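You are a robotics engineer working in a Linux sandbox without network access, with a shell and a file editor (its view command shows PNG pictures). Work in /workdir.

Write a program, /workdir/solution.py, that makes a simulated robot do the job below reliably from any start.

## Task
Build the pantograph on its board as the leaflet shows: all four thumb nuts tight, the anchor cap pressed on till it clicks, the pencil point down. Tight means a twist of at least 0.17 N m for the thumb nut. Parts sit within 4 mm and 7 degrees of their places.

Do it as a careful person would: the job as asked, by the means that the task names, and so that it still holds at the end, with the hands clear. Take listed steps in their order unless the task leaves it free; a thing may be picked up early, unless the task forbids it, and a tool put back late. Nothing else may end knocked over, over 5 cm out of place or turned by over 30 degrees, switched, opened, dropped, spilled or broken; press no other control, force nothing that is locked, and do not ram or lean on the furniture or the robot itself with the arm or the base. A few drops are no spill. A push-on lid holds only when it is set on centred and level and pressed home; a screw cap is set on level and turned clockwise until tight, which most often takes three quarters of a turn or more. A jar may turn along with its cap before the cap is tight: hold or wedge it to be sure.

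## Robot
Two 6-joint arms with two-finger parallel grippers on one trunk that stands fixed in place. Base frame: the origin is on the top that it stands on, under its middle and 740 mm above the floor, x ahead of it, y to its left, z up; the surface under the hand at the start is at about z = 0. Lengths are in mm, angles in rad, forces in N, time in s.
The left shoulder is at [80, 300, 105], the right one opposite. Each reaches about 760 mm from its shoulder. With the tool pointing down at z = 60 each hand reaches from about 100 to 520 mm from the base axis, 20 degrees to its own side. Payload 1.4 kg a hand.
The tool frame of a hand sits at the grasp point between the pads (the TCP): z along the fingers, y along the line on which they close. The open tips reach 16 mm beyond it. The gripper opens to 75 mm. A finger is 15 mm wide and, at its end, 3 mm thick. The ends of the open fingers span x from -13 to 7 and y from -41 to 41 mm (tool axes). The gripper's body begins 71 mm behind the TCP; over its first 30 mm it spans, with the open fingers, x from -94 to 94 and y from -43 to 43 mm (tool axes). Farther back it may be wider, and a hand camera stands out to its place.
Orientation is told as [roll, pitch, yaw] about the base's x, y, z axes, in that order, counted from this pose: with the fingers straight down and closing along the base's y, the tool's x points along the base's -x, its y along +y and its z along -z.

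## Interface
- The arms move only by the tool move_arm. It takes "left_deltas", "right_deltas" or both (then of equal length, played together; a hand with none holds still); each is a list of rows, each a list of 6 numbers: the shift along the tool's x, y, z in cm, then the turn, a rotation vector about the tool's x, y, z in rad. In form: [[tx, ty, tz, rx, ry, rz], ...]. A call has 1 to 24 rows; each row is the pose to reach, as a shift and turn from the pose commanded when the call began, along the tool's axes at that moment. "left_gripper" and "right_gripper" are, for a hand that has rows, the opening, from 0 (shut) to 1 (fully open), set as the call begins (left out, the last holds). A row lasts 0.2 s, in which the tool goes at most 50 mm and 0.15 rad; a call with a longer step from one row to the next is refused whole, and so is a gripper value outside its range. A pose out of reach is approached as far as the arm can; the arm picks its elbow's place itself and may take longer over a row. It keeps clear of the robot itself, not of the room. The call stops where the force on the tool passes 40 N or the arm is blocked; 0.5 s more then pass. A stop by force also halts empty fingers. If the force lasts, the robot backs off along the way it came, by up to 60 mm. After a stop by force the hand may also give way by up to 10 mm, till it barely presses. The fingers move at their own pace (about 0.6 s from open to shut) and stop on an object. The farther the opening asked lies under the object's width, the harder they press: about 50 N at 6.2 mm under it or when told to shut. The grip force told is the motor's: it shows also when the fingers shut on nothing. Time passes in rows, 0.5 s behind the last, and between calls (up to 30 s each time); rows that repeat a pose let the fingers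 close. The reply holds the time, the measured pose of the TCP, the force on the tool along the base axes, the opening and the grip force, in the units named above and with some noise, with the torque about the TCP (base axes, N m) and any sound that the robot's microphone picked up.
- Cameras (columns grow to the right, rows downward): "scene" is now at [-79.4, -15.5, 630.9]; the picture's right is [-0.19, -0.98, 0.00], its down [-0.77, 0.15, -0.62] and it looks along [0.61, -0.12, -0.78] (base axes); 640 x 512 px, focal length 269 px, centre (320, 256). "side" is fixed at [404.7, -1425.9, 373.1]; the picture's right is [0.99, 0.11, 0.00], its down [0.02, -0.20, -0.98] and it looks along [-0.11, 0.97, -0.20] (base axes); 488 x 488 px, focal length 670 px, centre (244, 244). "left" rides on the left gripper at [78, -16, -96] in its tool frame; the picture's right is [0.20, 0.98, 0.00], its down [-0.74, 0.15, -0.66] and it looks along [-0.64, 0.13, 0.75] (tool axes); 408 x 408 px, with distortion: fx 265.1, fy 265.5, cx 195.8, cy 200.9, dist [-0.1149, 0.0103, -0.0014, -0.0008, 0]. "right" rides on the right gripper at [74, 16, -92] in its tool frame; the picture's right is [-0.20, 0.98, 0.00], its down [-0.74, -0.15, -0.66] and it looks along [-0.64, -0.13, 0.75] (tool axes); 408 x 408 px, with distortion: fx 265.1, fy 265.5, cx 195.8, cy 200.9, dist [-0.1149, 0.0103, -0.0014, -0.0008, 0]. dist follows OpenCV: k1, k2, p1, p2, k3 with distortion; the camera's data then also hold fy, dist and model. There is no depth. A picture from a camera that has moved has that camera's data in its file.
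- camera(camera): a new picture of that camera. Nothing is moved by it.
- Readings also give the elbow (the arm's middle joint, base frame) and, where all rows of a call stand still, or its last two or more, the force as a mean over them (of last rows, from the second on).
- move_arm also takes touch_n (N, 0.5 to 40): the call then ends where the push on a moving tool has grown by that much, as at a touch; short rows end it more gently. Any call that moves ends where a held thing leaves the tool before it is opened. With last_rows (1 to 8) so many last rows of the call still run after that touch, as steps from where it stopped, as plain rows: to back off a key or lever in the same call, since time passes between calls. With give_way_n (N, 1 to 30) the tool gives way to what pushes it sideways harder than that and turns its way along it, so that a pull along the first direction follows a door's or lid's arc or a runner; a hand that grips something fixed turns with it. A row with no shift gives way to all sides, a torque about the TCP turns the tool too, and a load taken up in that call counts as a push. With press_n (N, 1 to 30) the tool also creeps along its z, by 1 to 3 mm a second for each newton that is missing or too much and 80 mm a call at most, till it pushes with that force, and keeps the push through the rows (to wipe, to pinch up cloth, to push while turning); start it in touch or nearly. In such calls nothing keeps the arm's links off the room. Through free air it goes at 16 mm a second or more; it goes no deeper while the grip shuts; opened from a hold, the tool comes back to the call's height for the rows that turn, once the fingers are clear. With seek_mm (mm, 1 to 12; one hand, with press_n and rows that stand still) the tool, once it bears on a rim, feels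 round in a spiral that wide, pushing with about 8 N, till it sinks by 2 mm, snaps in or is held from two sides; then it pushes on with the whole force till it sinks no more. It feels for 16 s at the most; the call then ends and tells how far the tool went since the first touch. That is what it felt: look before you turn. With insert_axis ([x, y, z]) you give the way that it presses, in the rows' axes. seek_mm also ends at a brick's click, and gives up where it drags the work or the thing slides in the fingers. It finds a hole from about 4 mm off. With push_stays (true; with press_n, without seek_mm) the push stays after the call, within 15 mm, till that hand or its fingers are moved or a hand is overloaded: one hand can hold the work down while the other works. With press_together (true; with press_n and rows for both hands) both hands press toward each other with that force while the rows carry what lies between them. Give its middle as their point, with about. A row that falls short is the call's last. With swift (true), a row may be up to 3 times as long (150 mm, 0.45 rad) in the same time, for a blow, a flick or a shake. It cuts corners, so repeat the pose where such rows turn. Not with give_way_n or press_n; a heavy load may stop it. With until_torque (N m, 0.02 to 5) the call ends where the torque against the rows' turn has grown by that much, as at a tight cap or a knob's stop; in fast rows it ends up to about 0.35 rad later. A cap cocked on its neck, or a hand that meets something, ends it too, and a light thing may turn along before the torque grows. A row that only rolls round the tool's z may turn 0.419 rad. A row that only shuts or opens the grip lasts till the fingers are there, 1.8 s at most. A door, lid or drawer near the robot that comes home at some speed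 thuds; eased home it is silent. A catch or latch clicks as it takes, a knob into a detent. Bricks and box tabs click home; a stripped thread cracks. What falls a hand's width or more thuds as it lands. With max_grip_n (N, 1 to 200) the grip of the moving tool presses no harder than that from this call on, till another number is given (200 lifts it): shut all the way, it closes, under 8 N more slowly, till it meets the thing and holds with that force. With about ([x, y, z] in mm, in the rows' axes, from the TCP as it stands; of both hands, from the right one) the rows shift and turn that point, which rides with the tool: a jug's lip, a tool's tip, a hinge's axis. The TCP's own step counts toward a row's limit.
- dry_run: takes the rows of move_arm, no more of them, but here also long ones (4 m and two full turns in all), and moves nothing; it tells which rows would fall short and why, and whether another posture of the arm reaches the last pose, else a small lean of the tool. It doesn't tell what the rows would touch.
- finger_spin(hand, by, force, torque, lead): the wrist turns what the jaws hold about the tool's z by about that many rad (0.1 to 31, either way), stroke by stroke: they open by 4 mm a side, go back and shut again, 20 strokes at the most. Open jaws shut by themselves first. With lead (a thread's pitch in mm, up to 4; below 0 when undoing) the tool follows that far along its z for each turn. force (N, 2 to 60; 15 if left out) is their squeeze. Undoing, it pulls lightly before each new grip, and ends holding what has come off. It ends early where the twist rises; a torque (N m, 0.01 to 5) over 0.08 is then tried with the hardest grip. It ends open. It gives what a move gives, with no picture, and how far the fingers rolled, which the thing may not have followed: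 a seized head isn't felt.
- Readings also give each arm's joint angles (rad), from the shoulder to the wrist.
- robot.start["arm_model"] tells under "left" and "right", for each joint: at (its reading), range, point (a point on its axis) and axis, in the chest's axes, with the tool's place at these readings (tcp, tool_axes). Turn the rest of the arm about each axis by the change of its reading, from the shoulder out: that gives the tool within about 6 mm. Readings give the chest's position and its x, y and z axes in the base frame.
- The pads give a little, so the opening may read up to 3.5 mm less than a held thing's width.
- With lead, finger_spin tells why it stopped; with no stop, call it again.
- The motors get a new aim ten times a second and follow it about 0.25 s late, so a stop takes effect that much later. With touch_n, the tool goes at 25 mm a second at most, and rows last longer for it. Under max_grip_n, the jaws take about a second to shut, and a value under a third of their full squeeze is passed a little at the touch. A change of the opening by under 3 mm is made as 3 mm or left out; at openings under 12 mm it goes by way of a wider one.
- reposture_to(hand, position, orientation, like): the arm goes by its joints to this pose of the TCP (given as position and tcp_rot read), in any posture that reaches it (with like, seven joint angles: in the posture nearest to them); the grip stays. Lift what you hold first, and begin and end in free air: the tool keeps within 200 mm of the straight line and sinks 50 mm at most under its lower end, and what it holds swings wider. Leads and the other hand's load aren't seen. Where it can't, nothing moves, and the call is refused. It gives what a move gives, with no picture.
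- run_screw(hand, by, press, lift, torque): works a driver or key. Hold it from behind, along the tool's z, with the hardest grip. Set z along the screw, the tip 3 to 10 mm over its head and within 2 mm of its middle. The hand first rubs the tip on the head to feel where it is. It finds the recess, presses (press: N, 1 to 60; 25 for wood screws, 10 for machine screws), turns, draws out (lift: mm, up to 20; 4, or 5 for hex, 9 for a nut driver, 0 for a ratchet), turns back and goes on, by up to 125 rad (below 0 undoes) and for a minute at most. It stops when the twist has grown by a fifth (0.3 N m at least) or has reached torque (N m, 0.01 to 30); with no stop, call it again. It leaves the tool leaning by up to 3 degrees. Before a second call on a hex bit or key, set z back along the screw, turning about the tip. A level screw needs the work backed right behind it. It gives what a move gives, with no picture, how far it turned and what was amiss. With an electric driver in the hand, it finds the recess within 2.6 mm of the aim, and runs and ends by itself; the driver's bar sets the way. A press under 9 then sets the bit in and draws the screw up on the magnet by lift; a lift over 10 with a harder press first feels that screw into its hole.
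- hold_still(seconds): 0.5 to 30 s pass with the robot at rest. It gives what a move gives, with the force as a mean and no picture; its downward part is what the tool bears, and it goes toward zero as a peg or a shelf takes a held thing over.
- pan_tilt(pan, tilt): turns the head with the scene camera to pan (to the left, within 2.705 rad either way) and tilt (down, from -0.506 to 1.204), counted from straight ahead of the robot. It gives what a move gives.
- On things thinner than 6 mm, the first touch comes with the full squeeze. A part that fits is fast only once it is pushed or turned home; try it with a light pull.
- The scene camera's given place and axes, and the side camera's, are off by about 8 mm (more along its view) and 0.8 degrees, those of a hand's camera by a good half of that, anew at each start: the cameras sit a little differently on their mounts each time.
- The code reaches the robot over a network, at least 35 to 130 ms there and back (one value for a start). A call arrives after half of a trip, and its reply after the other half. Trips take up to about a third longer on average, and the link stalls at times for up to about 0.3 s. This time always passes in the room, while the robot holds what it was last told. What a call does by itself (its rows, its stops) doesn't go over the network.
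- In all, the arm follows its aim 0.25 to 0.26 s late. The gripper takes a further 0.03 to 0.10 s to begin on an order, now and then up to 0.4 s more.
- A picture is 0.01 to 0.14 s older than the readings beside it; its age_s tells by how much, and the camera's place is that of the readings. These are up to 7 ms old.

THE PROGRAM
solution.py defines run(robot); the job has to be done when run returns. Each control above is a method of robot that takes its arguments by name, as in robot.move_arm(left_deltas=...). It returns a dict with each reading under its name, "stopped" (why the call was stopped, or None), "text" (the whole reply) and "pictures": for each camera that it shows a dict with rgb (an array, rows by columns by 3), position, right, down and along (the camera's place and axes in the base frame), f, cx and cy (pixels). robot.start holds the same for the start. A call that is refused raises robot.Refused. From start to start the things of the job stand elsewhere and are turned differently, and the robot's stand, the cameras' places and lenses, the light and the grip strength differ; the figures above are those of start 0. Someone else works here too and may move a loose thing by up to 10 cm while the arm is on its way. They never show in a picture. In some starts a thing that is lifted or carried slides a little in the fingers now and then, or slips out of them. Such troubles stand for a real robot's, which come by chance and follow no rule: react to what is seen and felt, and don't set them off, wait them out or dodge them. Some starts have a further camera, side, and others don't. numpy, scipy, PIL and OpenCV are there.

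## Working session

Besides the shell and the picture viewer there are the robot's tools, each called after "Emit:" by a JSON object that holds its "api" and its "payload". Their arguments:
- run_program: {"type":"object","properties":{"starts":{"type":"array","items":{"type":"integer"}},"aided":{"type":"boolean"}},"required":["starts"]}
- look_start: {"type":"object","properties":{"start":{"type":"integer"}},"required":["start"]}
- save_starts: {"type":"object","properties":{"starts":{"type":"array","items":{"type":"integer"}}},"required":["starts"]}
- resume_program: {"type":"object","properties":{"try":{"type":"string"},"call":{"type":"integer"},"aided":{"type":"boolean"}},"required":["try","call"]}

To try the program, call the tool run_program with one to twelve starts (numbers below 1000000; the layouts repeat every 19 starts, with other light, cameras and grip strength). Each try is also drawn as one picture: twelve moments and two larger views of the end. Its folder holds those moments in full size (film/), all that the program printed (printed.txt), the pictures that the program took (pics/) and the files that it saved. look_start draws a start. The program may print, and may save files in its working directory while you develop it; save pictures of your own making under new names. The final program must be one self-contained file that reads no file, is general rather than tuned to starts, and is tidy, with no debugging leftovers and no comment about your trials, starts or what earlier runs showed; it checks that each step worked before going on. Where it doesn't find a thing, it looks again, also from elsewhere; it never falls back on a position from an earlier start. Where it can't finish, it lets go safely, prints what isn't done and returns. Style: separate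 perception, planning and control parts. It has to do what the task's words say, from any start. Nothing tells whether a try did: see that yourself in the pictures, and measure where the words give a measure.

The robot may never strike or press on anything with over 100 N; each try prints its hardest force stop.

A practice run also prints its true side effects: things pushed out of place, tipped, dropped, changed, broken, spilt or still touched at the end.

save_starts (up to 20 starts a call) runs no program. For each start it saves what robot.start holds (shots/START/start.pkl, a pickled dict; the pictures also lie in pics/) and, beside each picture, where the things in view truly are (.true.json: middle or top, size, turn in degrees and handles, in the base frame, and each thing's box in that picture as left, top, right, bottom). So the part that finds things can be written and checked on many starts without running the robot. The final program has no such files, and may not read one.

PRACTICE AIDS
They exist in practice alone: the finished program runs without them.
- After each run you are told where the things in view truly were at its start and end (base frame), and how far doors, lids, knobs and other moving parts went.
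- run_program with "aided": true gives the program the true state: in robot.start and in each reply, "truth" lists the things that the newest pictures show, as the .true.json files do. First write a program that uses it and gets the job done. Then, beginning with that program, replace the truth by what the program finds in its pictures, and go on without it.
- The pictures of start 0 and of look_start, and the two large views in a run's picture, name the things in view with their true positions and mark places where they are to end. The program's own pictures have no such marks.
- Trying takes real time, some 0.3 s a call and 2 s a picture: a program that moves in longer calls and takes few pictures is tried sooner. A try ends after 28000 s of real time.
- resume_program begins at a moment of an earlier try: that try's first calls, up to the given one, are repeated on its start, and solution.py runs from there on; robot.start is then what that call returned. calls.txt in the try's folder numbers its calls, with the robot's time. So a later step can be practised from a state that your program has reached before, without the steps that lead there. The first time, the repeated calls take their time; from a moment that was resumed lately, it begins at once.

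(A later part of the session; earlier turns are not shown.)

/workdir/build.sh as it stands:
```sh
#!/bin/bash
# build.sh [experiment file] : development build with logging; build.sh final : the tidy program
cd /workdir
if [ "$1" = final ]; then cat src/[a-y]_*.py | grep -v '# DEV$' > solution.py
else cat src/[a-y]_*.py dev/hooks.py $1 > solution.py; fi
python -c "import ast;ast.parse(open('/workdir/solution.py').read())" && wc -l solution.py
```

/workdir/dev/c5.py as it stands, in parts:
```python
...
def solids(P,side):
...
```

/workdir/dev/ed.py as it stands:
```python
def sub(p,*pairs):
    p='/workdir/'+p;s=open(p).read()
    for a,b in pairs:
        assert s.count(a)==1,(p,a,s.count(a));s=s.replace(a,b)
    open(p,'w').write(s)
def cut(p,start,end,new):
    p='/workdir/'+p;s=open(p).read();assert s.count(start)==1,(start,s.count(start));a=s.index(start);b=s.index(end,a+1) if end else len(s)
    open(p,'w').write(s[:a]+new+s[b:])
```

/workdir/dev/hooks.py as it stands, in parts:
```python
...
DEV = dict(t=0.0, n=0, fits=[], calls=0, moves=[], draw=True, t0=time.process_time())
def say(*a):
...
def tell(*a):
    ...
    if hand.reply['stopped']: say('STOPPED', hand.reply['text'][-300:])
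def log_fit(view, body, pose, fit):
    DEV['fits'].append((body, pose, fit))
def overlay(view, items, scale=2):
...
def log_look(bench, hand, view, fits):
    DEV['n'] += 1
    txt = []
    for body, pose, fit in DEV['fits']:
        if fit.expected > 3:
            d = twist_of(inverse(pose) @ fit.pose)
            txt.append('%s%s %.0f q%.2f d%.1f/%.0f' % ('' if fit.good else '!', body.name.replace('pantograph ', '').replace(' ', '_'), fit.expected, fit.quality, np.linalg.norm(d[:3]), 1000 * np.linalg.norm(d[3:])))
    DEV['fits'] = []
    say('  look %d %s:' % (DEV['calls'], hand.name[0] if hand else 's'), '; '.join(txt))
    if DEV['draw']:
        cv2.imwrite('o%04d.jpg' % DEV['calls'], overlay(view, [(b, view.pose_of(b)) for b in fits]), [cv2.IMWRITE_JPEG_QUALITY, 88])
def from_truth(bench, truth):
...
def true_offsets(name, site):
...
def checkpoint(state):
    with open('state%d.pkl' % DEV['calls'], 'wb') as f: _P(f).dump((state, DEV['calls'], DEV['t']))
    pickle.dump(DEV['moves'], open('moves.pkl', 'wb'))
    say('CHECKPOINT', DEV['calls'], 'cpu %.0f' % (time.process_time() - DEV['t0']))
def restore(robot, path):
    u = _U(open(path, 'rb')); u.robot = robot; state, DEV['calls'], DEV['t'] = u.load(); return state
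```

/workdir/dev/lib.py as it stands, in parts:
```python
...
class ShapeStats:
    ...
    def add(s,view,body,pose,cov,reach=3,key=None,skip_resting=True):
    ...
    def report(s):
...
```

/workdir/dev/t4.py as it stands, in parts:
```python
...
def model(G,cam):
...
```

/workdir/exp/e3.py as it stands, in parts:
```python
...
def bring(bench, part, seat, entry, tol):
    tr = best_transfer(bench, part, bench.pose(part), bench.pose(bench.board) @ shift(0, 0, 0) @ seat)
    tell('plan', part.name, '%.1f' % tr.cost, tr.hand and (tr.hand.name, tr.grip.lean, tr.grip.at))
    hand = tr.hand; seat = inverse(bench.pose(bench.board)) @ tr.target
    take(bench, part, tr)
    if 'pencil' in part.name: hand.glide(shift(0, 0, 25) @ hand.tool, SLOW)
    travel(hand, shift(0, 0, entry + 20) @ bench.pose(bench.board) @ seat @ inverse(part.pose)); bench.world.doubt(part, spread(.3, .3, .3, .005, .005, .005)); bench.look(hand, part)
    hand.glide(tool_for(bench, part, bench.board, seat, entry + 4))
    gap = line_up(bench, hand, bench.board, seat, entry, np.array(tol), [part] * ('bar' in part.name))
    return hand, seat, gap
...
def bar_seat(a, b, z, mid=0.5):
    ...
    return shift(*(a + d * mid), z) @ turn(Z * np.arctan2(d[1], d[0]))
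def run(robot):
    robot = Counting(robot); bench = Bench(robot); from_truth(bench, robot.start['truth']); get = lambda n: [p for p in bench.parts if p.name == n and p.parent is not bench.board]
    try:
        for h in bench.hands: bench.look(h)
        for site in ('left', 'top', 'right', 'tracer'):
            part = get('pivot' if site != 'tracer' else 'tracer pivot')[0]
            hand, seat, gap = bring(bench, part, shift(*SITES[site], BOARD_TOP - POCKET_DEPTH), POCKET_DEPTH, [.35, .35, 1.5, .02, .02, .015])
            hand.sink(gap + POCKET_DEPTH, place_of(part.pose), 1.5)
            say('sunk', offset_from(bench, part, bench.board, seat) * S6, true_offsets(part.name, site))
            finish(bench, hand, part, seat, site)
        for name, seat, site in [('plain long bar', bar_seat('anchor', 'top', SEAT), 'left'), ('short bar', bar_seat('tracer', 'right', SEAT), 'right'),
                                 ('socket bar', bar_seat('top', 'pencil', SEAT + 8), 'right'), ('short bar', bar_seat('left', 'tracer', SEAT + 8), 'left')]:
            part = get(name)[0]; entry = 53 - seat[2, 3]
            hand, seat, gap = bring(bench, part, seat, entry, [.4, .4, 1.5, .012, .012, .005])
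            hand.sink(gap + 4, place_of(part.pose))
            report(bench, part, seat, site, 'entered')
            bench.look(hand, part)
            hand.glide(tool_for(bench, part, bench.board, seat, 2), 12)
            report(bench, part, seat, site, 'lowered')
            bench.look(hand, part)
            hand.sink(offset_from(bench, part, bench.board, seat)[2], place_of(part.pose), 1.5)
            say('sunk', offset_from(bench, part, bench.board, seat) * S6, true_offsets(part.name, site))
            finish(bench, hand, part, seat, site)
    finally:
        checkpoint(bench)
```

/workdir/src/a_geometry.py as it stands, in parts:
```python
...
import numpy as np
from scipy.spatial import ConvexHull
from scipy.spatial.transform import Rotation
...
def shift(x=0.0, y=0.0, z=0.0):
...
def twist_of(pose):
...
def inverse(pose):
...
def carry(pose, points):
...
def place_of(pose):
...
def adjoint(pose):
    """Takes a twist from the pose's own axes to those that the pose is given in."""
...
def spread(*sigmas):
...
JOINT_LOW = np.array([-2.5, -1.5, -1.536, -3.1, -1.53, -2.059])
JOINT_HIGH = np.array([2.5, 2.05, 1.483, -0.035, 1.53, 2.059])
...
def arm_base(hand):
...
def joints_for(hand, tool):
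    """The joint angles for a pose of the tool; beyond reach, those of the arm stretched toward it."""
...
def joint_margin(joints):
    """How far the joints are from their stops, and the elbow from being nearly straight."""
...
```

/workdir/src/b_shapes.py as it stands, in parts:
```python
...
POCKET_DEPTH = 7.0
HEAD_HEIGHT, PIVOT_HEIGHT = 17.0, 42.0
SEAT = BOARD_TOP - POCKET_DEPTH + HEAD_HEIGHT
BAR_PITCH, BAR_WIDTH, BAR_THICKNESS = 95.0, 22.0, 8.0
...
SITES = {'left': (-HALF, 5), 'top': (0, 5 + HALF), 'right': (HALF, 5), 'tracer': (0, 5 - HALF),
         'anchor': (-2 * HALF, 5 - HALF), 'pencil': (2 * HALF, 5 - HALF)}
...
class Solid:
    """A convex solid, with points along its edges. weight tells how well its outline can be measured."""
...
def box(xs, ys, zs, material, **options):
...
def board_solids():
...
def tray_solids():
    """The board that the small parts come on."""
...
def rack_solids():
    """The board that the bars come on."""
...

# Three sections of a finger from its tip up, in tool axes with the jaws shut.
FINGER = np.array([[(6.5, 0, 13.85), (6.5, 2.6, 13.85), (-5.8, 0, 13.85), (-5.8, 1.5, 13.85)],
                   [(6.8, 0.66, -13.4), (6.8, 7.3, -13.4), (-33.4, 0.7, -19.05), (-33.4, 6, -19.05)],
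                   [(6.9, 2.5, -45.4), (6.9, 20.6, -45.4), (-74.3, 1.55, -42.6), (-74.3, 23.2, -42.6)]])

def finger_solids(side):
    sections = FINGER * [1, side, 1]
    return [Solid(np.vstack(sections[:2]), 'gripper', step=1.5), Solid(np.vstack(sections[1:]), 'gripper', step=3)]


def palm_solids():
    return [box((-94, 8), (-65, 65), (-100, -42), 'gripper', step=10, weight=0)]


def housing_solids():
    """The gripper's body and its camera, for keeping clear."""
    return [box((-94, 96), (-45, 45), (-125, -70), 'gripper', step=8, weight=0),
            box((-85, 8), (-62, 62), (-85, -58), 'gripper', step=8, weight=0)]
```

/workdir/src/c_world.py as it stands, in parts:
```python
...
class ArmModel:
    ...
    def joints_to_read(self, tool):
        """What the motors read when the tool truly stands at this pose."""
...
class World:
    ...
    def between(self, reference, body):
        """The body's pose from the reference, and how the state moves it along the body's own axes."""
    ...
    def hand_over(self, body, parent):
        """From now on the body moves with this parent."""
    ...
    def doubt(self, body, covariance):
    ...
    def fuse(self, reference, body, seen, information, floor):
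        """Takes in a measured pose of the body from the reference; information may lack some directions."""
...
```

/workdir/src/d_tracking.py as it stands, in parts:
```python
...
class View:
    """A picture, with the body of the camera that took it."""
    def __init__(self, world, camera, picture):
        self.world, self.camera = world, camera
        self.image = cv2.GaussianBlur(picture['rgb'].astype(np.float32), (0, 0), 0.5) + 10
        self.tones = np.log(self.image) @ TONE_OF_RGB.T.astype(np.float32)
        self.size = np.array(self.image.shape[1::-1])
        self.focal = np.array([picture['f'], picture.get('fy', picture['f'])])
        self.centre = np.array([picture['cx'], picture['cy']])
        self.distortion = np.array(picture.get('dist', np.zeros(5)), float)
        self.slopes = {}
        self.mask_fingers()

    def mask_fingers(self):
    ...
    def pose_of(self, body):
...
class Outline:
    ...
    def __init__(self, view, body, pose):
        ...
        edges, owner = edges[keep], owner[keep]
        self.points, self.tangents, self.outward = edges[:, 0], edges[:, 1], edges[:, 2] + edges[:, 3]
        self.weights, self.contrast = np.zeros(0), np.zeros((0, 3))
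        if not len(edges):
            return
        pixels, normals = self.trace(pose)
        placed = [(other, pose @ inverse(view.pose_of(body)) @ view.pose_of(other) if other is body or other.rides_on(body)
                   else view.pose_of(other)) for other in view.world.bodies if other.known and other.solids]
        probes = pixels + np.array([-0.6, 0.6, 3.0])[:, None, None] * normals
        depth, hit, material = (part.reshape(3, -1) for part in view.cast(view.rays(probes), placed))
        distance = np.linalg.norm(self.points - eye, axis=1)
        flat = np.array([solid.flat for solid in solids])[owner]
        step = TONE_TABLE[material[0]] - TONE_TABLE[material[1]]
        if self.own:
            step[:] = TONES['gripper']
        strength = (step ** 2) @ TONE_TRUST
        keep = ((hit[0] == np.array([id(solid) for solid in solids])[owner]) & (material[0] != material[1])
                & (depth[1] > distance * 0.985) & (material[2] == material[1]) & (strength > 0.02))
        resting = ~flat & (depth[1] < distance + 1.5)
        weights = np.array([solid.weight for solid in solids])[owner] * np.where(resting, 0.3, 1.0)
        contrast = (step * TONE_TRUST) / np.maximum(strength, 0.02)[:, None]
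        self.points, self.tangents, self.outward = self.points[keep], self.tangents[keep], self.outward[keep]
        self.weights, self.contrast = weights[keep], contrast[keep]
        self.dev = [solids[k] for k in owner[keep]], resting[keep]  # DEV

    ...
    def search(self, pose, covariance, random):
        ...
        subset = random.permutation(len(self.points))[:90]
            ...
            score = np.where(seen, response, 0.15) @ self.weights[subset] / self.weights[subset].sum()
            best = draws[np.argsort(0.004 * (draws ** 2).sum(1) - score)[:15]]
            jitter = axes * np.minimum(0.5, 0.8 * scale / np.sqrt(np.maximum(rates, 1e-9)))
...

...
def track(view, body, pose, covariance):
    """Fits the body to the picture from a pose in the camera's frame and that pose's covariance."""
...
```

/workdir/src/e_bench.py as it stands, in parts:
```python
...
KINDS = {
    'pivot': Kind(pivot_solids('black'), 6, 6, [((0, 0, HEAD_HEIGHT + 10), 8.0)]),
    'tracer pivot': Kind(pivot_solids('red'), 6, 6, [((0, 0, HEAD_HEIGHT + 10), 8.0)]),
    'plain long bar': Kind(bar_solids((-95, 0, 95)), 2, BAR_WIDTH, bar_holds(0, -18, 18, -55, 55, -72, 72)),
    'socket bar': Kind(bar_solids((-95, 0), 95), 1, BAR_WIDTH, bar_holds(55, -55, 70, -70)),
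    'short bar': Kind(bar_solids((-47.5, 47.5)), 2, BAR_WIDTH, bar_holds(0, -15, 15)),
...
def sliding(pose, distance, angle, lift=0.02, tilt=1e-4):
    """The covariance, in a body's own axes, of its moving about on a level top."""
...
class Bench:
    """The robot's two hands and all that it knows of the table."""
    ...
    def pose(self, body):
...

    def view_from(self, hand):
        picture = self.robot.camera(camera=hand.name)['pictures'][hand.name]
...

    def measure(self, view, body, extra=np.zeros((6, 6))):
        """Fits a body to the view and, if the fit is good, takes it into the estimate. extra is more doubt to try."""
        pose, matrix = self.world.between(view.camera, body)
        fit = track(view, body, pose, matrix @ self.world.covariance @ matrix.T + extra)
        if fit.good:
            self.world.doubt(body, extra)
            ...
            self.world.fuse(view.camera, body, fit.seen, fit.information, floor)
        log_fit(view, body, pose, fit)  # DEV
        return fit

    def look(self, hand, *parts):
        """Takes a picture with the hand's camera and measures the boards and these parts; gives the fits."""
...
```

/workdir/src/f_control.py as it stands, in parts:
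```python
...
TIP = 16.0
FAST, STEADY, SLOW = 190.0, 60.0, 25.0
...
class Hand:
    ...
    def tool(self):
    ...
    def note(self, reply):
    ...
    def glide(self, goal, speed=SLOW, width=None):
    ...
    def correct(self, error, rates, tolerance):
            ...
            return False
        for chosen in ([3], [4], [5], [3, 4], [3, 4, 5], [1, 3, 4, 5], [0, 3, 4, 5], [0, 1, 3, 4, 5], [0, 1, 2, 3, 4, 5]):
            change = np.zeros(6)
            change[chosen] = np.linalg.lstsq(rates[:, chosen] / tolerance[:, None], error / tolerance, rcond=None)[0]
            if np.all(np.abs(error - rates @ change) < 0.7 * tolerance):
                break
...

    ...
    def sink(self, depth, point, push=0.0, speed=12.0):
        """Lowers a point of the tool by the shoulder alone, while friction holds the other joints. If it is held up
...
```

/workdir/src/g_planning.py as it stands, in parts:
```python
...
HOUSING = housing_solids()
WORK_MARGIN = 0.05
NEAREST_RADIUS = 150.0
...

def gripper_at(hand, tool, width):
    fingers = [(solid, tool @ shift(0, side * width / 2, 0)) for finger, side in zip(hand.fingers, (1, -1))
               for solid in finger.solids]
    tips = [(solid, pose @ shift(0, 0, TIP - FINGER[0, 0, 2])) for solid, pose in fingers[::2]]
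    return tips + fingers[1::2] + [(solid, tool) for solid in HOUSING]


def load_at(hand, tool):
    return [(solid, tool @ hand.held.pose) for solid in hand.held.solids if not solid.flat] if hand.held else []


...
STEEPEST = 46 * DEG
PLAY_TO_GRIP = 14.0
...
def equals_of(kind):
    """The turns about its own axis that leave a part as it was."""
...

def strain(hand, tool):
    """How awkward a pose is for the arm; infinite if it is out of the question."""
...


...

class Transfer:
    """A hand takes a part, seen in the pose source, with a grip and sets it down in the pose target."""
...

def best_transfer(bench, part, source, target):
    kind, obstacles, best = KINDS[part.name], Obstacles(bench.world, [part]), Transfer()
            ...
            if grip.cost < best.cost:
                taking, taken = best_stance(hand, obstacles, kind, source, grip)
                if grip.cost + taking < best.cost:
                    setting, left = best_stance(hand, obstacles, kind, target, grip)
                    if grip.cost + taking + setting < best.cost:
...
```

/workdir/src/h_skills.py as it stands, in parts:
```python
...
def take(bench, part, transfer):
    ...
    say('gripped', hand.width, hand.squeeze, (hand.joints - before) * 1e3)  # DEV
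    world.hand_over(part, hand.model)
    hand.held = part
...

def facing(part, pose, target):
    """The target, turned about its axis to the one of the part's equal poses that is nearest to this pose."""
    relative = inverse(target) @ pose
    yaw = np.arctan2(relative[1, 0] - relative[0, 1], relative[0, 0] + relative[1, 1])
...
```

View /workdir/tmp/s.png

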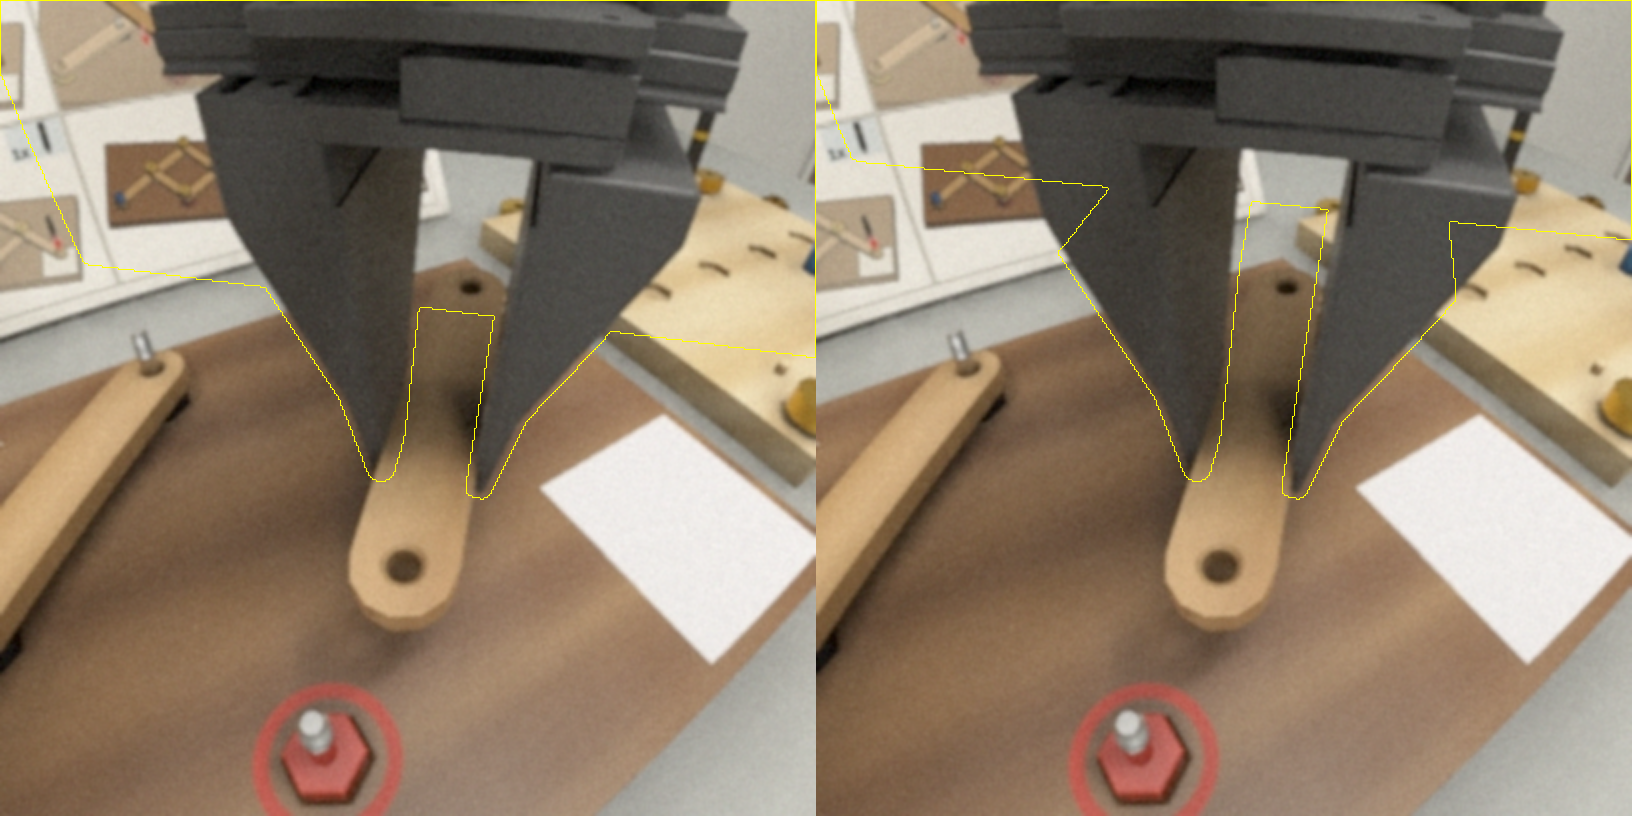

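```bash
cd /workdir
cd dev && python - <<'E'
from ed import *
sub('src/b_shapes.py',("HEAD_HEIGHT, PIVOT_HEIGHT = 17.0, 42.0","HEAD_HEIGHT, PIVOT_HEIGHT = 18.0, 42.0"),
("# Three sections of a finger","# Four sections of a finger"),
("(-74.3, 1.55, -42.6), (-74.3, 23.2, -42.6)]])","(-74.3, 1.55, -42.6), (-74.3, 23.2, -42.6)],\n                   [(8, 2.5, -64), (8, 30, -64), (-76, 1.55, -64), (-76, 33, -64)]])"),
("    return [Solid(np.vstack(sections[:2]), 'gripper', step=1.5), Solid(np.vstack(sections[1:]), 'gripper', step=3)]",
"""    return [Solid(np.vstack(sections[k:k + 2]), 'gripper', step=step, weight=weight)
            for k, step, weight in ((0, 1.5, 1), (1, 3, 1), (2, 8, 0))]"""),
("box((-94, 8), (-65, 65), (-100, -42), 'gripper', step=10, weight=0)","box((-94, 8), (-55, 55), (-100, -64), 'gripper', step=10, weight=0)"),
("""    return [box((-94, 96), (-45, 45), (-125, -70), 'gripper', step=8, weight=0),
            box((-85, 8), (-62, 62), (-85, -58), 'gripper', step=8, weight=0)]""","""    return [box((-94, 96), (-45, 45), (-125, -70), 'gripper', step=8, weight=0),
            box((-85, 8), (-50, 50), (-85, -62), 'gripper', step=8, weight=0)]"""))
cut('src/g_planning.py','def gripper_at','\n\ndef load_at','''def gripper_at(hand, tool, width):
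    """The gripper's solids with their poses; the tips reach a little farther than they look."""
    return [(solid, tool @ shift(0, side * width / 2, TIP - FINGER[0, 0, 2] if solid is finger.solids[0] else 0))
            for finger, side in zip(hand.fingers, (1, -1)) for solid in finger.solids] + [(solid, tool) for solid in HOUSING]
''')
sub('src/a_geometry.py',("from scipy.spatial import","from scipy.optimize import lsq_linear\nfrom scipy.spatial import"))
sub('src/f_control.py',("""            change[chosen] = np.linalg.lstsq(rates[:, chosen] / tolerance[:, None], error / tolerance, rcond=None)[0]
""","""            change[chosen] = lsq_linear(rates[:, chosen] / tolerance[:, None], error / tolerance, room[:, chosen], 'bvls').x
"""),("""        for chosen in ([3], [4]""","""        room = np.array([np.minimum(JOINT_LOW + 0.025 - self.joints, 0), np.maximum(JOINT_HIGH - 0.025 - self.joints, 0)])
        for chosen in ([3], [4]"""))
cut('src/g_planning.py','def strain(','class Transfer','''def strain(hand, tool, headroom):
    """How awkward it is for the arm to work at a pose and up to headroom over it; infinite if it cannot."""
    if -tool[2, 2] < np.cos(STEEPEST) or np.linalg.norm((place_of(tool) - arm_base(hand.name))[:2]) < NEAREST_RADIUS:
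        return np.inf
    if joint_margin(joints_for(hand.name, shift(0, 0, headroom) @ tool)) < -0.03:
        return np.inf
    low, high = (hand.model.joints_to_read(shift(0, 0, up) @ tool) for up in (0, headroom))
    margin = min(joint_margin(low), joint_margin(high))
    if margin < WORK_MARGIN:
        return np.inf
    return 0.1 / min(margin, 0.3) + 0.15 * low[5] ** 2 + max(low[1] - 0.8, 0) * 4


def best_stance(hand, obstacles, kind, pose, grip, headroom):
    """Among the part's equal poses, the one that suits the grip best: its cost, and that pose."""
    stances = [(strain(hand, pose @ equal @ grip.pose, headroom), pose @ equal) for equal in equals_of(kind)]
    best = np.inf, None
    for cost, stance in sorted(stances, key=lambda pair: pair[0]):
        if cost < best[0]:
            gripper = gripper_at(hand, stance @ grip.pose, kind.width + PLAY_TO_GRIP)
            gap = obstacles.gap(gripper, 8, floor=False)
            low = min(carry(placed, solid.vertices)[:, 2].min() for solid, placed in gripper)
            cost += (8 - gap) * 0.15 if gap > 1.0 and low > 1.0 else np.inf
            best = min(best, (cost, stance), key=lambda pair: pair[0])
    return best


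''')
sub('src/g_planning.py',("def best_transfer(bench, part, source, target):","def best_transfer(bench, part, source, target, headroom):"),
("kind, source, grip)","kind, source, grip, 12)"),("kind, target, grip)","kind, target, grip, headroom)"),("WORK_MARGIN = 0.05","WORK_MARGIN = 0.04"))
cut('src/h_skills.py',"    world.hand_over(part, hand.model)","\n\ndef facing",'''    bench.gripped(hand, part, grip)
    hand.glide(shift(0, 0, 20) @ hand.tool, SLOW)
    bench.look(hand, part)
    say('in hand', twist_of(part.pose @ grip) * [1, 1, 1, 1e3, 1e3, 1e3])  # DEV
''')
sub('src/e_bench.py',('''    def view_from(self''','''    def gripped(self, hand, part, grip):
        """The part is now between the jaws, which have centred it and laid their faces against it."""
        kind, world = KINDS[part.name], self.world
        world.hand_over(part, hand.model)
        hand.held = part
        say('in hand', twist_of(part.pose @ grip) * [1, 1, 1, 1e3, 1e3, 1e3])  # DEV
        axes = adjoint(shift(*grip[:3, 3]) @ np.block([[grip[:3, :3], np.zeros((3, 1))], [np.zeros(3), 1]]))
        world.doubt(part, axes @ spread(0.4, 2, 0.3, 0.04, 0.01, 0.04) @ axes.T)
        flat = kind.width == BAR_WIDTH
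        trust = np.diag([0, 1 / 0.2 ** 2, 0, 1 / 0.006 ** 2, 0, flat / 0.006 ** 2])
        back = np.linalg.inv(axes)
        world.fuse(hand.model, part, inverse(grip), back.T @ trust @ back, np.zeros((6, 6)))

    def view_from(self'''))
sub('src/e_bench.py',("axes = adjoint(shift(*grip[:3, 3]) @ np.block([[grip[:3, :3], np.zeros((3, 1))], [np.zeros(3), 1]]))","axes = adjoint(grip @ shift(0, 0, 8))"))
sub('dev/hooks.py',("state, DEV['calls'], DEV['t'] = u.load(); return state","""state, DEV['calls'], DEV['t'] = u.load()
    bench = state if isinstance(state, Bench) else state.bench
    for p in bench.parts: p.solids = KINDS[p.name].solids
    bench.board.solids, bench.rack.solids, bench.tray.solids = board_solids(), rack_solids(), tray_solids()
    for h in bench.hands:
        h.palm.solids = palm_solids()
        for f, s in zip(h.fingers, (1, -1)): f.solids = finger_solids(s)
    return state"""))
E
cd .. && python - <<'E'
s=open('exp/e3.py').read()
s=s.replace("bench.pose(bench.board) @ shift(0, 0, 0) @ seat)","bench.pose(bench.board) @ seat, entry + 7)")
head=s[:s.index('def run(')]
open('exp/common.py','w').write(head)
body=s[s.index('def run('):]
a=body.index("        for h in bench.hands");b=body.index("        for name, seat, site")
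body=body[:a]+body[b:]
body=body.replace("bench = Bench(robot); from_truth(bench, robot.start['truth']);","bench = restore(robot, '/workdir/runs/016_start0/state154.pkl');").replace("('plain long bar', bar_seat('anchor', 'top', SEAT), 'left'), ","")
open('exp/e4.py','w').write(body)
E
./build.sh "exp/common.py exp/e4.py"
```

```text
1396 solution.py
```

Emit:
{"api": "resume_program", "payload": {"try": "016_start0", "call": 154, "aided": true}}

```text
start 0: the program ran to its end; ended at 328 s after 102 calls; force stops 0; side effects: none; picture: runs/017_start0/film.png
truly, at the start (base frame, mm): pantograph board middle [283.0, -66.0, 23.0], turned -91.0 degrees; pivot middle [316.0, -304.0, 34.0], turned -92.0 degrees; pivot middle [241.0, -516.0, 21.0], turned 125.0 degrees; pivot middle [430.0, -395.0, 21.0], turned 118.0 degrees; tracer pivot middle [310.0, -472.0, 34.0], turned -92.0 degrees; plain long bar middle [411.0, 268.0, 30.0], turned -93.0 degrees; socket bar middle [355.0, 271.0, 37.0], turned -93.0 degrees; short bar middle [299.0, 273.0, 30.0], turned -93.0 degrees; short bar middle [243.0, 276.0, 30.0], turned -93.0 degrees; thick pencil middle [383.0, -419.0, 44.0], turned -92.0 degrees; thumb nut middle [216.0, -283.0, 25.0], turned -111.0 degrees; thumb nut middle [436.0, -316.0, 7.0], turned 166.0 degrees; thumb nut middle [363.0, -542.0, 7.0], turned 155.0 degrees; thumb nut middle [391.0, -468.0, 25.0], turned -6.0 degrees; anchor cap middle [280.0, -427.0, 27.0], turned -166.0 degrees; bar board middle [327.0, 272.0, 13.0], turned -93.0 degrees
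truly, at the end (base frame, mm): pantograph board middle [283.0, -66.0, 23.0], turned -91.0 degrees; pivot middle [288.0, 0.0, 32.0], turned -31.0 degrees; pivot middle [355.0, -67.0, 32.0], turned -151.0 degrees; pivot middle [288.0, -133.0, 32.0], turned 150.0 degrees; tracer pivot middle [221.0, -66.0, 32.0], turned 29.0 degrees; plain long bar middle [288.0, 1.0, 33.0], turned -45.0 degrees; socket bar middle [288.0, -133.0, 48.0], turned -135.0 degrees; short bar middle [254.0, -99.0, 33.0], turned -45.0 degrees; short bar middle [254.0, -33.0, 41.0], turned -136.0 degrees; thick pencil middle [383.0, -419.0, 44.0], turned -92.0 degrees; thumb nut middle [216.0, -283.0, 25.0], turned -111.0 degrees; thumb nut middle [436.0, -316.0, 7.0], turned 166.0 degrees; thumb nut middle [363.0, -542.0, 7.0], turned 155.0 degrees; thumb nut middle [391.0, -468.0, 25.0], turned -6.0 degrees; anchor cap middle [280.0, -427.0, 27.0], turned -166.0 degrees; leaflet middle [560.0, -70.0, 133.0], turned -90.0 degrees
195 plan short bar 2.6 ('left', -0.17453292519943295, (0, 0, 4.0))
228 entered [-0.83  0.3  22.92  5.57 10.11  0.52] true off [-31.8  33.3] z [54.0, 63.0] tilt 1 yaw 46.0 board [283.0, -66.0] -91.0
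232 lowered [-0.11  0.43 -1.96  1.74  3.22  1.67] true off [-31.8  33.3] z [29.0, 38.0] tilt 0 yaw 46.0 board [283.0, -66.0] -91.0
236 released [ 0.29  0.36 -2.38 -0.91 -7.75 -4.42] true off [-31.8  33.3] z [29.0, 37.0] tilt 0 yaw 46.0 board [283.0, -66.0] -91.0
236 plan socket bar 4.5 ('left', 0.17453292519943295, (-55, 0, 4.0))
283 entered [ -0.28  -0.61  13.58 -17.7   -3.26  -3.11] true off [0.2 0.3] z [53.0, 75.0] tilt 1 yaw -45.0 board [283.0, -66.0] -91.0
287 lowered [ -0.99  -0.14  -1.94 -11.72   1.83  -1.07] true off [1.2 0.3] z [36.0, 60.0] tilt 0 yaw -45.0 board [283.0, -66.0] -91.0
292 released [ -1.62  -0.32  -2.42 -13.02  -7.56  -0.98] true off [1.2 0.3] z [37.0, 59.0] tilt 0 yaw -45.0 board [283.0, -66.0] -91.0
292 plan short bar 1.5 ('left', 0.0, (0, 0, 4.0))
320 entered [  0.11  -0.53  13.95 -10.34   3.04  -0.44] true off [-36.2 -34.1] z [51.0, 61.0] tilt 1 yaw -45.0 board [283.0, -66.0] -91.0
323 lowered [0.06 0.24 3.82 0.9  2.02 0.36] true off [-35.2 -35.1] z [41.0, 50.0] tilt 1 yaw -45.0 board [283.0, -66.0] -91.0
328 released [-22.12 -23.08  -0.18 -11.25   6.19   1.36] true off [-35.2 -34.1] z [37.0, 45.0] tilt 0 yaw -45.0 board [283.0, -66.0] -91.0
```

```bash
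cd /workdir && cat runs/017_start0/log.txt | cut -c1-150 | grep -v "line up" | sed 's/^ *//' | (head -24; echo; tail -14)
```

```text
195.3 c154 plan short bar 2.6 ('left', -0.17453292519943295, (0, 0, 4.0))
200.8 c156   look 156 l: bar_board 64 q0.98 d0.8/3; short_bar 32 q0.94 d0.6/1
203.3 c157 glide error [-0.39 -1.62 -0.65 -3.56  1.47 -4.59]
203.3 c158   look 158 l: bar_board 55 q0.98 d0.8/3; short_bar 32 q0.97 d0.2/2
205.7 c159 glide error [ 0.12 -1.77 -0.13 -2.05 -0.39 -4.67]
205.7 c160   look 160 l: bar_board 47 q0.98 d0.5/2; short_bar 32 q0.94 d0.4/1
208.3 c163   look 163 l: bar_board 48 q0.98 d0.1/1; short_bar 32 q0.97 d0.4/0
210.7 c165 gripped 21.1 49.9 [ 1.08 -0.51  0.45 -0.21 -1.    0.93]
210.7 c165 in hand [ 0.11 -0.21  0.02  3.92  8.62  7.79]
212.9 c167   look 167 l: bar_board 53 q0.98 d0.4/1; short_bar 37 q0.97 d0.2/10
212.9 c167 in hand [ 0.31 -0.06  0.05  1.05  4.28  4.69]
218.2 c169   look 169 l: board 134 q0.97 d1.8/5; pivot_board 18 q0.75 d0.4/1; short_bar 70 q0.76 d0.2/3
220.7 c171   look 171 l: board 128 q0.97 d0.5/2; pivot_board 15 q0.72 d0.3/1; short_bar 73 q0.66 d0.1/1
223.4 c174   look 174 l: board 131 q0.97 d1.1/2; pivot_board 17 q0.68 d0.2/0; short_bar 72 q0.67 d0.0/2
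226.0 c177   look 177 l: board 132 q0.97 d0.3/1; pivot_board 16 q0.75 d0.1/0; short_bar 74 q0.73 d0.0/0
227.7 c178 entered [-0.83  0.3  22.92  5.57 10.11  0.52] true off [-31.8  33.3] z [54.0, 63.0] tilt 1 yaw 46.0 board [283.0, -66.0] -91.0
227.7 c179   look 179 l: board 125 q0.97 d0.5/1; pivot_board 15 q0.66 d0.1/0; short_bar 74 q0.68 d0.0/1
231.6 c180 lowered [-0.11  0.43 -1.96  1.74  3.22  1.67] true off [-31.8  33.3] z [29.0, 38.0] tilt 0 yaw 46.0 board [283.0, -66.0] -91.0
231.6 c181   look 181 l: board 94 q0.96 d0.6/1; short_bar 49 q0.58 d0.2/1
232.8 c182 sunk [ 0.46  0.44 -2.23  1.42  1.67  2.89] true off [-31.8  33.3] z [29.0, 38.0] tilt 0 yaw 46.0 board [283.0, -66.0] -91.0
235.8 c185   look 185 l: board 119 q0.96 d0.3/1; pivot_board 14 q0.70 d0.8/1; short_bar 78 q0.76 d0.2/16
235.8 c185 released [ 0.29  0.36 -2.38 -0.91 -7.75 -4.42] true off [-31.8  33.3] z [29.0, 37.0] tilt 0 yaw 46.0 board [283.0, -66.0] -91.0
235.8 c185 CHECKPOINT 185 cpu 2
235.8 c185 plan socket bar 4.5 ('left', 0.17453292519943295, (-55, 0, 4.0))
```

```bash
cd /workdir && tail -8 runs/017_start0/log.txt | cut -c1-170; python tmp/sheet.py tmp/s.png 2 1 0 runs/017_start0/o0{177,256}.jpg
```

```text
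 320.1 c250   look 250 l: board 24 q0.91 d0.4/1; short_bar 56 q0.72 d0.2/4
 322.9 c251 lowered [0.06 0.24 3.82 0.9  2.02 0.36] true off [-35.2 -35.1] z [41.0, 50.0] tilt 1 yaw -45.0 board [283.0, -66.0] -91.0
 322.9 c252   look 252 l: board 41 q0.60 d0.4/0; board 47 q0.68 d31.5/1; !short_bar 56 q0.11 d0.1/3
 324.4 c253 sunk [-22.16 -22.98  -0.15 -11.96   6.69   0.92] true off [-35.2 -34.1] z [37.0, 46.0] tilt 1 yaw -45.0 board [283.0, -66.0] -91.0
 327.5 c256   look 256 l: board 71 q0.59 d0.5/1; board 71 q0.59 d0.1/1; !short_bar 88 q0.46 d1.0/8
 327.5 c256 released [-22.12 -23.08  -0.18 -11.25   6.19   1.36] true off [-35.2 -34.1] z [37.0, 45.0] tilt 0 yaw -45.0 board [283.0, -66.0] -91.0
 327.5 c256 CHECKPOINT 256 cpu 6
 327.5 c256 CHECKPOINT 256 cpu 6
```

View /workdir/tmp/s.png

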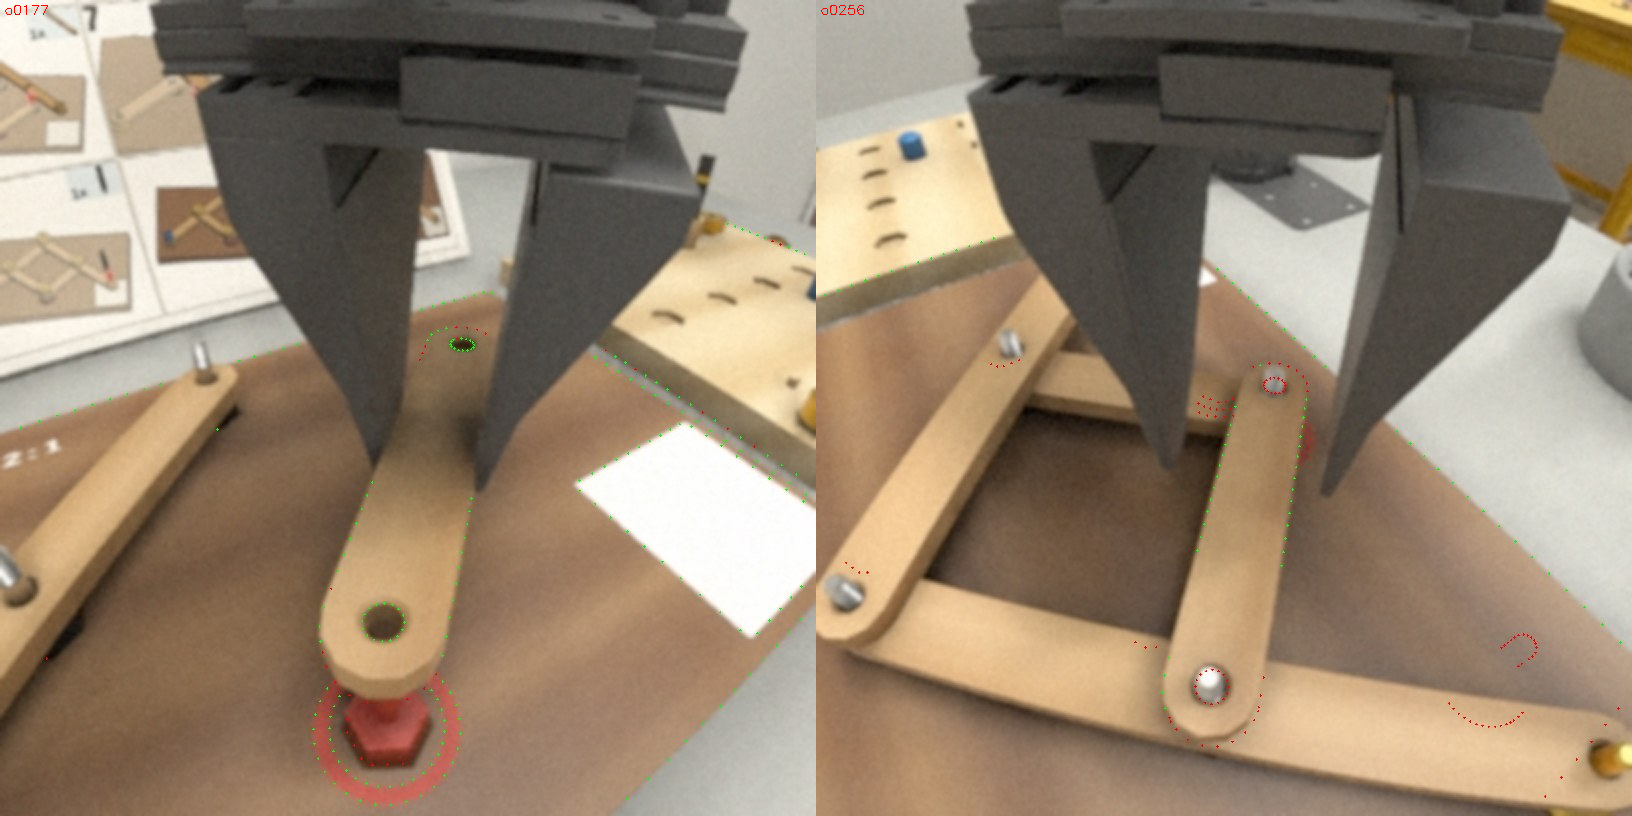

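```bash
cd /workdir/dev && python - <<'E'
from ed import *
sub('src/e_bench.py',("""        fit = track(view, body, pose, matrix @ self.world.covariance @ matrix.T + extra)
""","""        covariance = matrix @ self.world.covariance @ matrix.T + extra
        fit = track(view, body, pose, covariance)
"""),("log_fit(view, body, pose, fit)","log_fit(view, body, pose, covariance, fit)"))
sub('src/d_tracking.py',("        self.world, self.camera = world, camera\n","        self.world, self.camera = world, camera\n        self.info = {key: value for key, value in picture.items() if key != 'rgb'}  # DEV\n"))
sub('dev/hooks.py',("def log_fit(view, body, pose, fit):\n    DEV['fits'].append((body, pose, fit))","def log_fit(view, body, pose, cov, fit):\n    DEV['fits'].append((body, pose, cov, fit))"),
("    for body, pose, fit in DEV['fits']:","""    W = bench.world; ix = W.bodies.index
    DEV.setdefault('looks', []).append(dict(call=DEV['calls'], info=view.info, cam=ix(view.camera), hand=hand and hand.name, tool=hand and hand.tool, held=hand and hand.held and ix(hand.held),
        bodies=[(b.name, W.pose(b) if b.known else None, ix(b.parent) if isinstance(b.parent, Body) else None) for b in W.bodies],
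        fits=[(ix(b), p, c, f.pose, f.support, f.expected) for b, p, c, f in DEV['fits']], truth=DEV.get('truth')))
    for body, pose, cov, fit in DEV['fits']:"""),
("    pickle.dump(DEV['moves'], open('moves.pkl', 'wb'))","    pickle.dump(DEV['moves'], open('moves.pkl', 'wb')); pickle.dump(DEV.get('looks'), open('looks.pkl', 'wb'))"))
E
cat >> lib.py <<'E'
_PICS={}
def looks(run): return {l['call']:dict(l,run=run) for l in pickle.load(open(f'/workdir/runs/{run}/looks.pkl','rb'))}
def picture_of(l):
    if l['run'] not in _PICS:
        _PICS[l['run']]={}
        for f in sorted(glob.glob(f"/workdir/runs/{l['run']}/pics/*.json")):
            j=json.load(open(f))
            if 'position' in j: _PICS[l['run']][tuple(j['position']),j.get('age_s'),tuple(j['along'])]=f[:-5]+'.png'
    i=l['info'];return dict(i,rgb=cv2.imread(_PICS[l['run']][tuple(np.array(i['position']).tolist()),i.get('age_s'),tuple(np.array(i['along']).tolist())])[...,::-1].copy())
def solids_for(name,k,state):
    if name=='finger': state['f']=-state.get('f',-1);return finger_solids(state['f'])
    if name in KINDS: return KINDS[name].solids
    f={'palm':palm_solids,'pantograph board':board_solids,'bar board':rack_solids,'pivot board':tray_solids}.get(name)
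    return f() if f else []
_SOL={}
def rebuild(l):
    W=World();st={}
    for k,(n,p,par) in enumerate(l['bodies']):
        if (n,k) not in _SOL: _SOL[n,k]=solids_for(n,k,st)
        W.add(n,_SOL[n,k],None,p)
    for b,(n,p,par) in zip(W.bodies,l['bodies']):
        if par is not None and p is not None: b.parent=W.bodies[par];b.pose=inverse(l['bodies'][par][1])@p
    return W,View(W,W.bodies[l['cam']],picture_of(l))
E
cd .. && python - <<'E'
import cv2,glob,numpy as np
fs=sorted(glob.glob('runs/017_start0/pics/*left.png'));print(len(fs),fs[:3],fs[-1])
im=cv2.imread(fs[-1])[::-1,::-1]
a=cv2.resize(im[310:385,160:235],None,fx=8,fy=8,interpolation=cv2.INTER_CUBIC)
ims=[a]
for f,(x,y) in((fs[-40],(155,280)),(fs[-22],(155,280))):
    im=cv2.imread(f)[::-1,::-1];ims.append(cv2.resize(im[y:y+75,x:x+75],None,fx=8,fy=8,interpolation=cv2.INTER_CUBIC))
cv2.imwrite('tmp/s.png',np.hstack(ims))
E
```

```text
39 ['runs/017_start0/pics/181_left.png', 'runs/017_start0/pics/184_left.png', 'runs/017_start0/pics/186_left.png'] runs/017_start0/pics/292_left.pngTraceback (most recent call last):
  File "<stdin>", line 6, in <module>
IndexError: list index out of range
```

View /workdir/tmp/s.png

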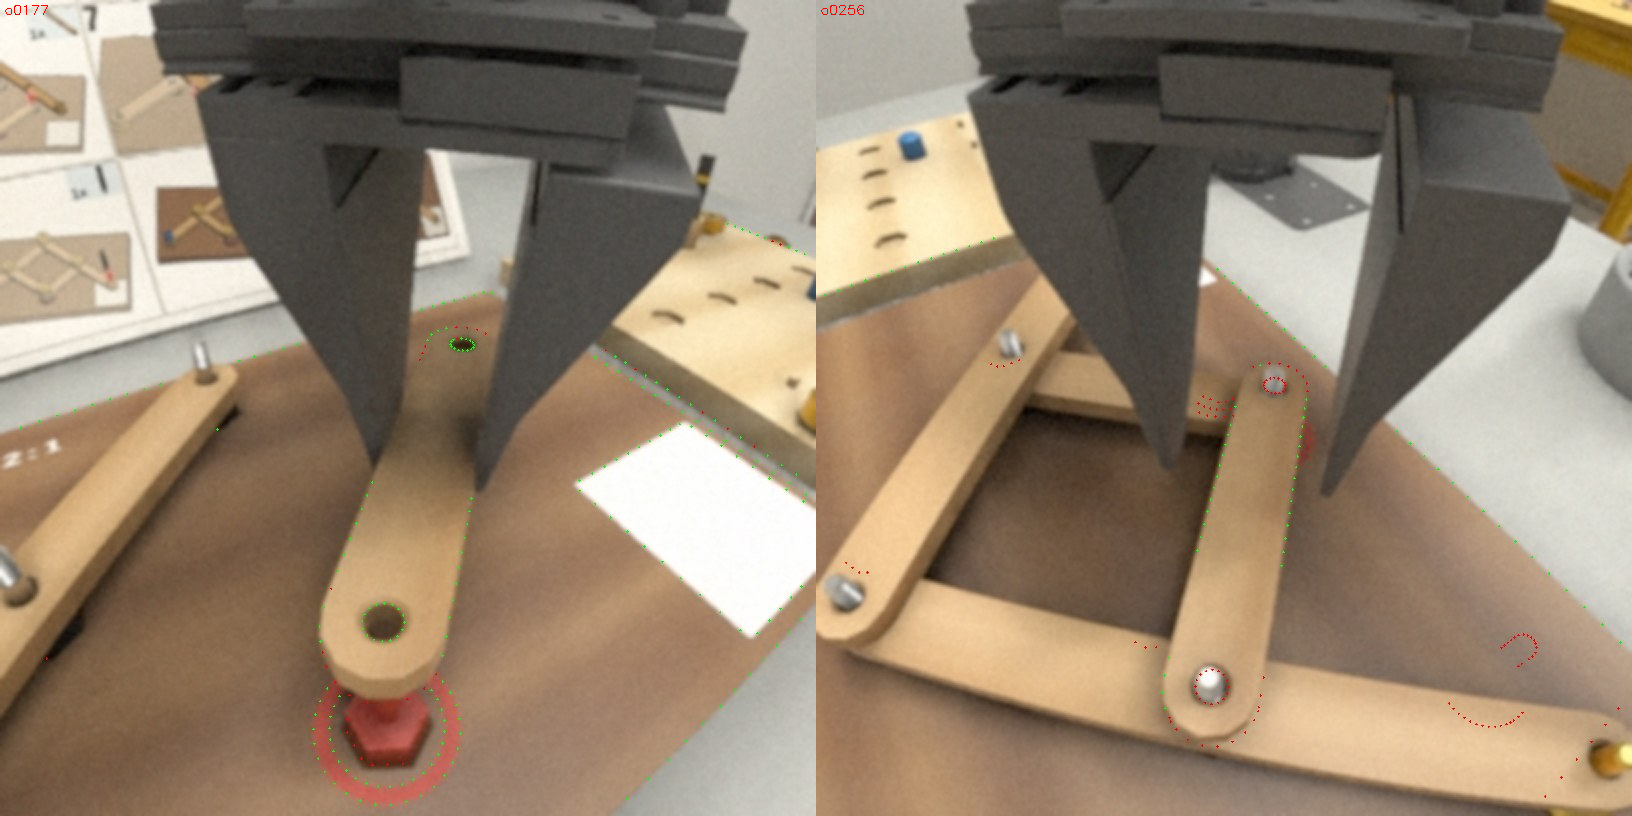

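```bash
cd /workdir/dev && python - <<'E'
from ed import *
sub('src/d_tracking.py',("probes = pixels + np.array([-0.6, 0.6, 3.0])[:, None, None] * normals","probes = pixels + np.array([-0.6, 0.6, 3.0, -2.2])[:, None, None] * normals"),
("part.reshape(3, -1)","part.reshape(4, -1)"),
("& (material[2] == material[1]) & (strength > 0.02))","& (material[2] == material[1]) & (material[3] == material[0])\n                & (strength > 0.02))"),
("0.004 * (draws ** 2).sum(1)","0.008 * (draws ** 2).sum(1)"))
cut('src/e_bench.py','    def measure(self',None,'''    def fit(self, view, body, extra=0.0):
        """Fits a body to the view; extra is more doubt about its pose."""
        pose, matrix = self.world.between(view.camera, body)
        covariance = matrix @ self.world.covariance @ matrix.T + extra
        fit = track(view, body, pose, covariance)
        log_fit(view, body, pose, covariance, fit)  # DEV
        return fit

    def measure(self, view, body, extra=None):
        """Takes a good fit into the estimate. Where the body is not where it should be, tries with extra doubt."""
        fit = self.fit(view, body)
        if extra is not None and fit.expected > 12 and fit.quality < 0.7:
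            second = self.fit(view, body, extra)
            if second.good and second.quality > max(fit.quality + 0.2, 0.75) and second.support > fit.support:
                self.world.doubt(body, extra)
                fit = second
        if fit.good:
            floor = spread(*[0.05] * 3, *[2e-4] * 3) if body in self.boards else spread(*[0.2] * 3, *[0.005] * 3)
            self.world.fuse(view.camera, body, fit.seen, fit.information, floor)
        return fit

    def look(self, hand, *parts):
        """Takes a picture with the hand's camera and measures the boards and these parts; gives the fits."""
        view = self.view_from(hand)
        if hand.held is None and hand.width > 12 and hand.finger_looks < 6:
            hand.finger_looks += 1
            for finger in hand.fingers:
                self.measure(view, finger)
            view.mask_fingers()
        fits, distance = {}, lambda body: np.linalg.norm(place_of(view.pose_of(body)))
        for board in sorted(self.boards, key=distance):
            if distance(board) < 420:
                fits[board] = self.measure(view, board, sliding(self.pose(board), 6, 0.04))
        for part in self.parts:
            if part.parent is self.board and part not in parts and distance(part) < 240:
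                fits[part] = self.measure(view, part)
        for part in parts:
            fits[part] = self.measure(view, part)
        log_look(self, hand, view, fits)  # DEV
        return fits
''')
sub('dev/hooks.py',("if fit.expected > 3:","if fit.expected > 8:"))
sub('exp/e4.py',("""    finally:""","""        part = get('thumb nut')[0]
        hand, seat, gap = bring(bench, part, shift(*SITES['tracer'], 45), 8, [.35, .35, 1.5, .015, .015, .5])
        checkpoint(bench)
        hand.sink(gap + 4, place_of(part.pose), 1.5)
        report(bench, part, seat, 'tracer', 'sunk'); bench.look(hand, part); checkpoint(bench)
        for k in range(3):
            o = robot.finger_spin(hand=hand.name, by=6.28, force=15, torque=0.25, lead=1.0)
            hand.note(o); tell(o['text'][o['text'].index('head pan'):][30:], true_offsets(part.name, 'tracer'), [t['yaw'] for t in o['truth'] if 'nut' in t['name']])
            bench.look(hand)
    finally:"""))
E
cd ..; ./build.sh "exp/common.py exp/e4.py"
```

```text
1422 solution.py
```

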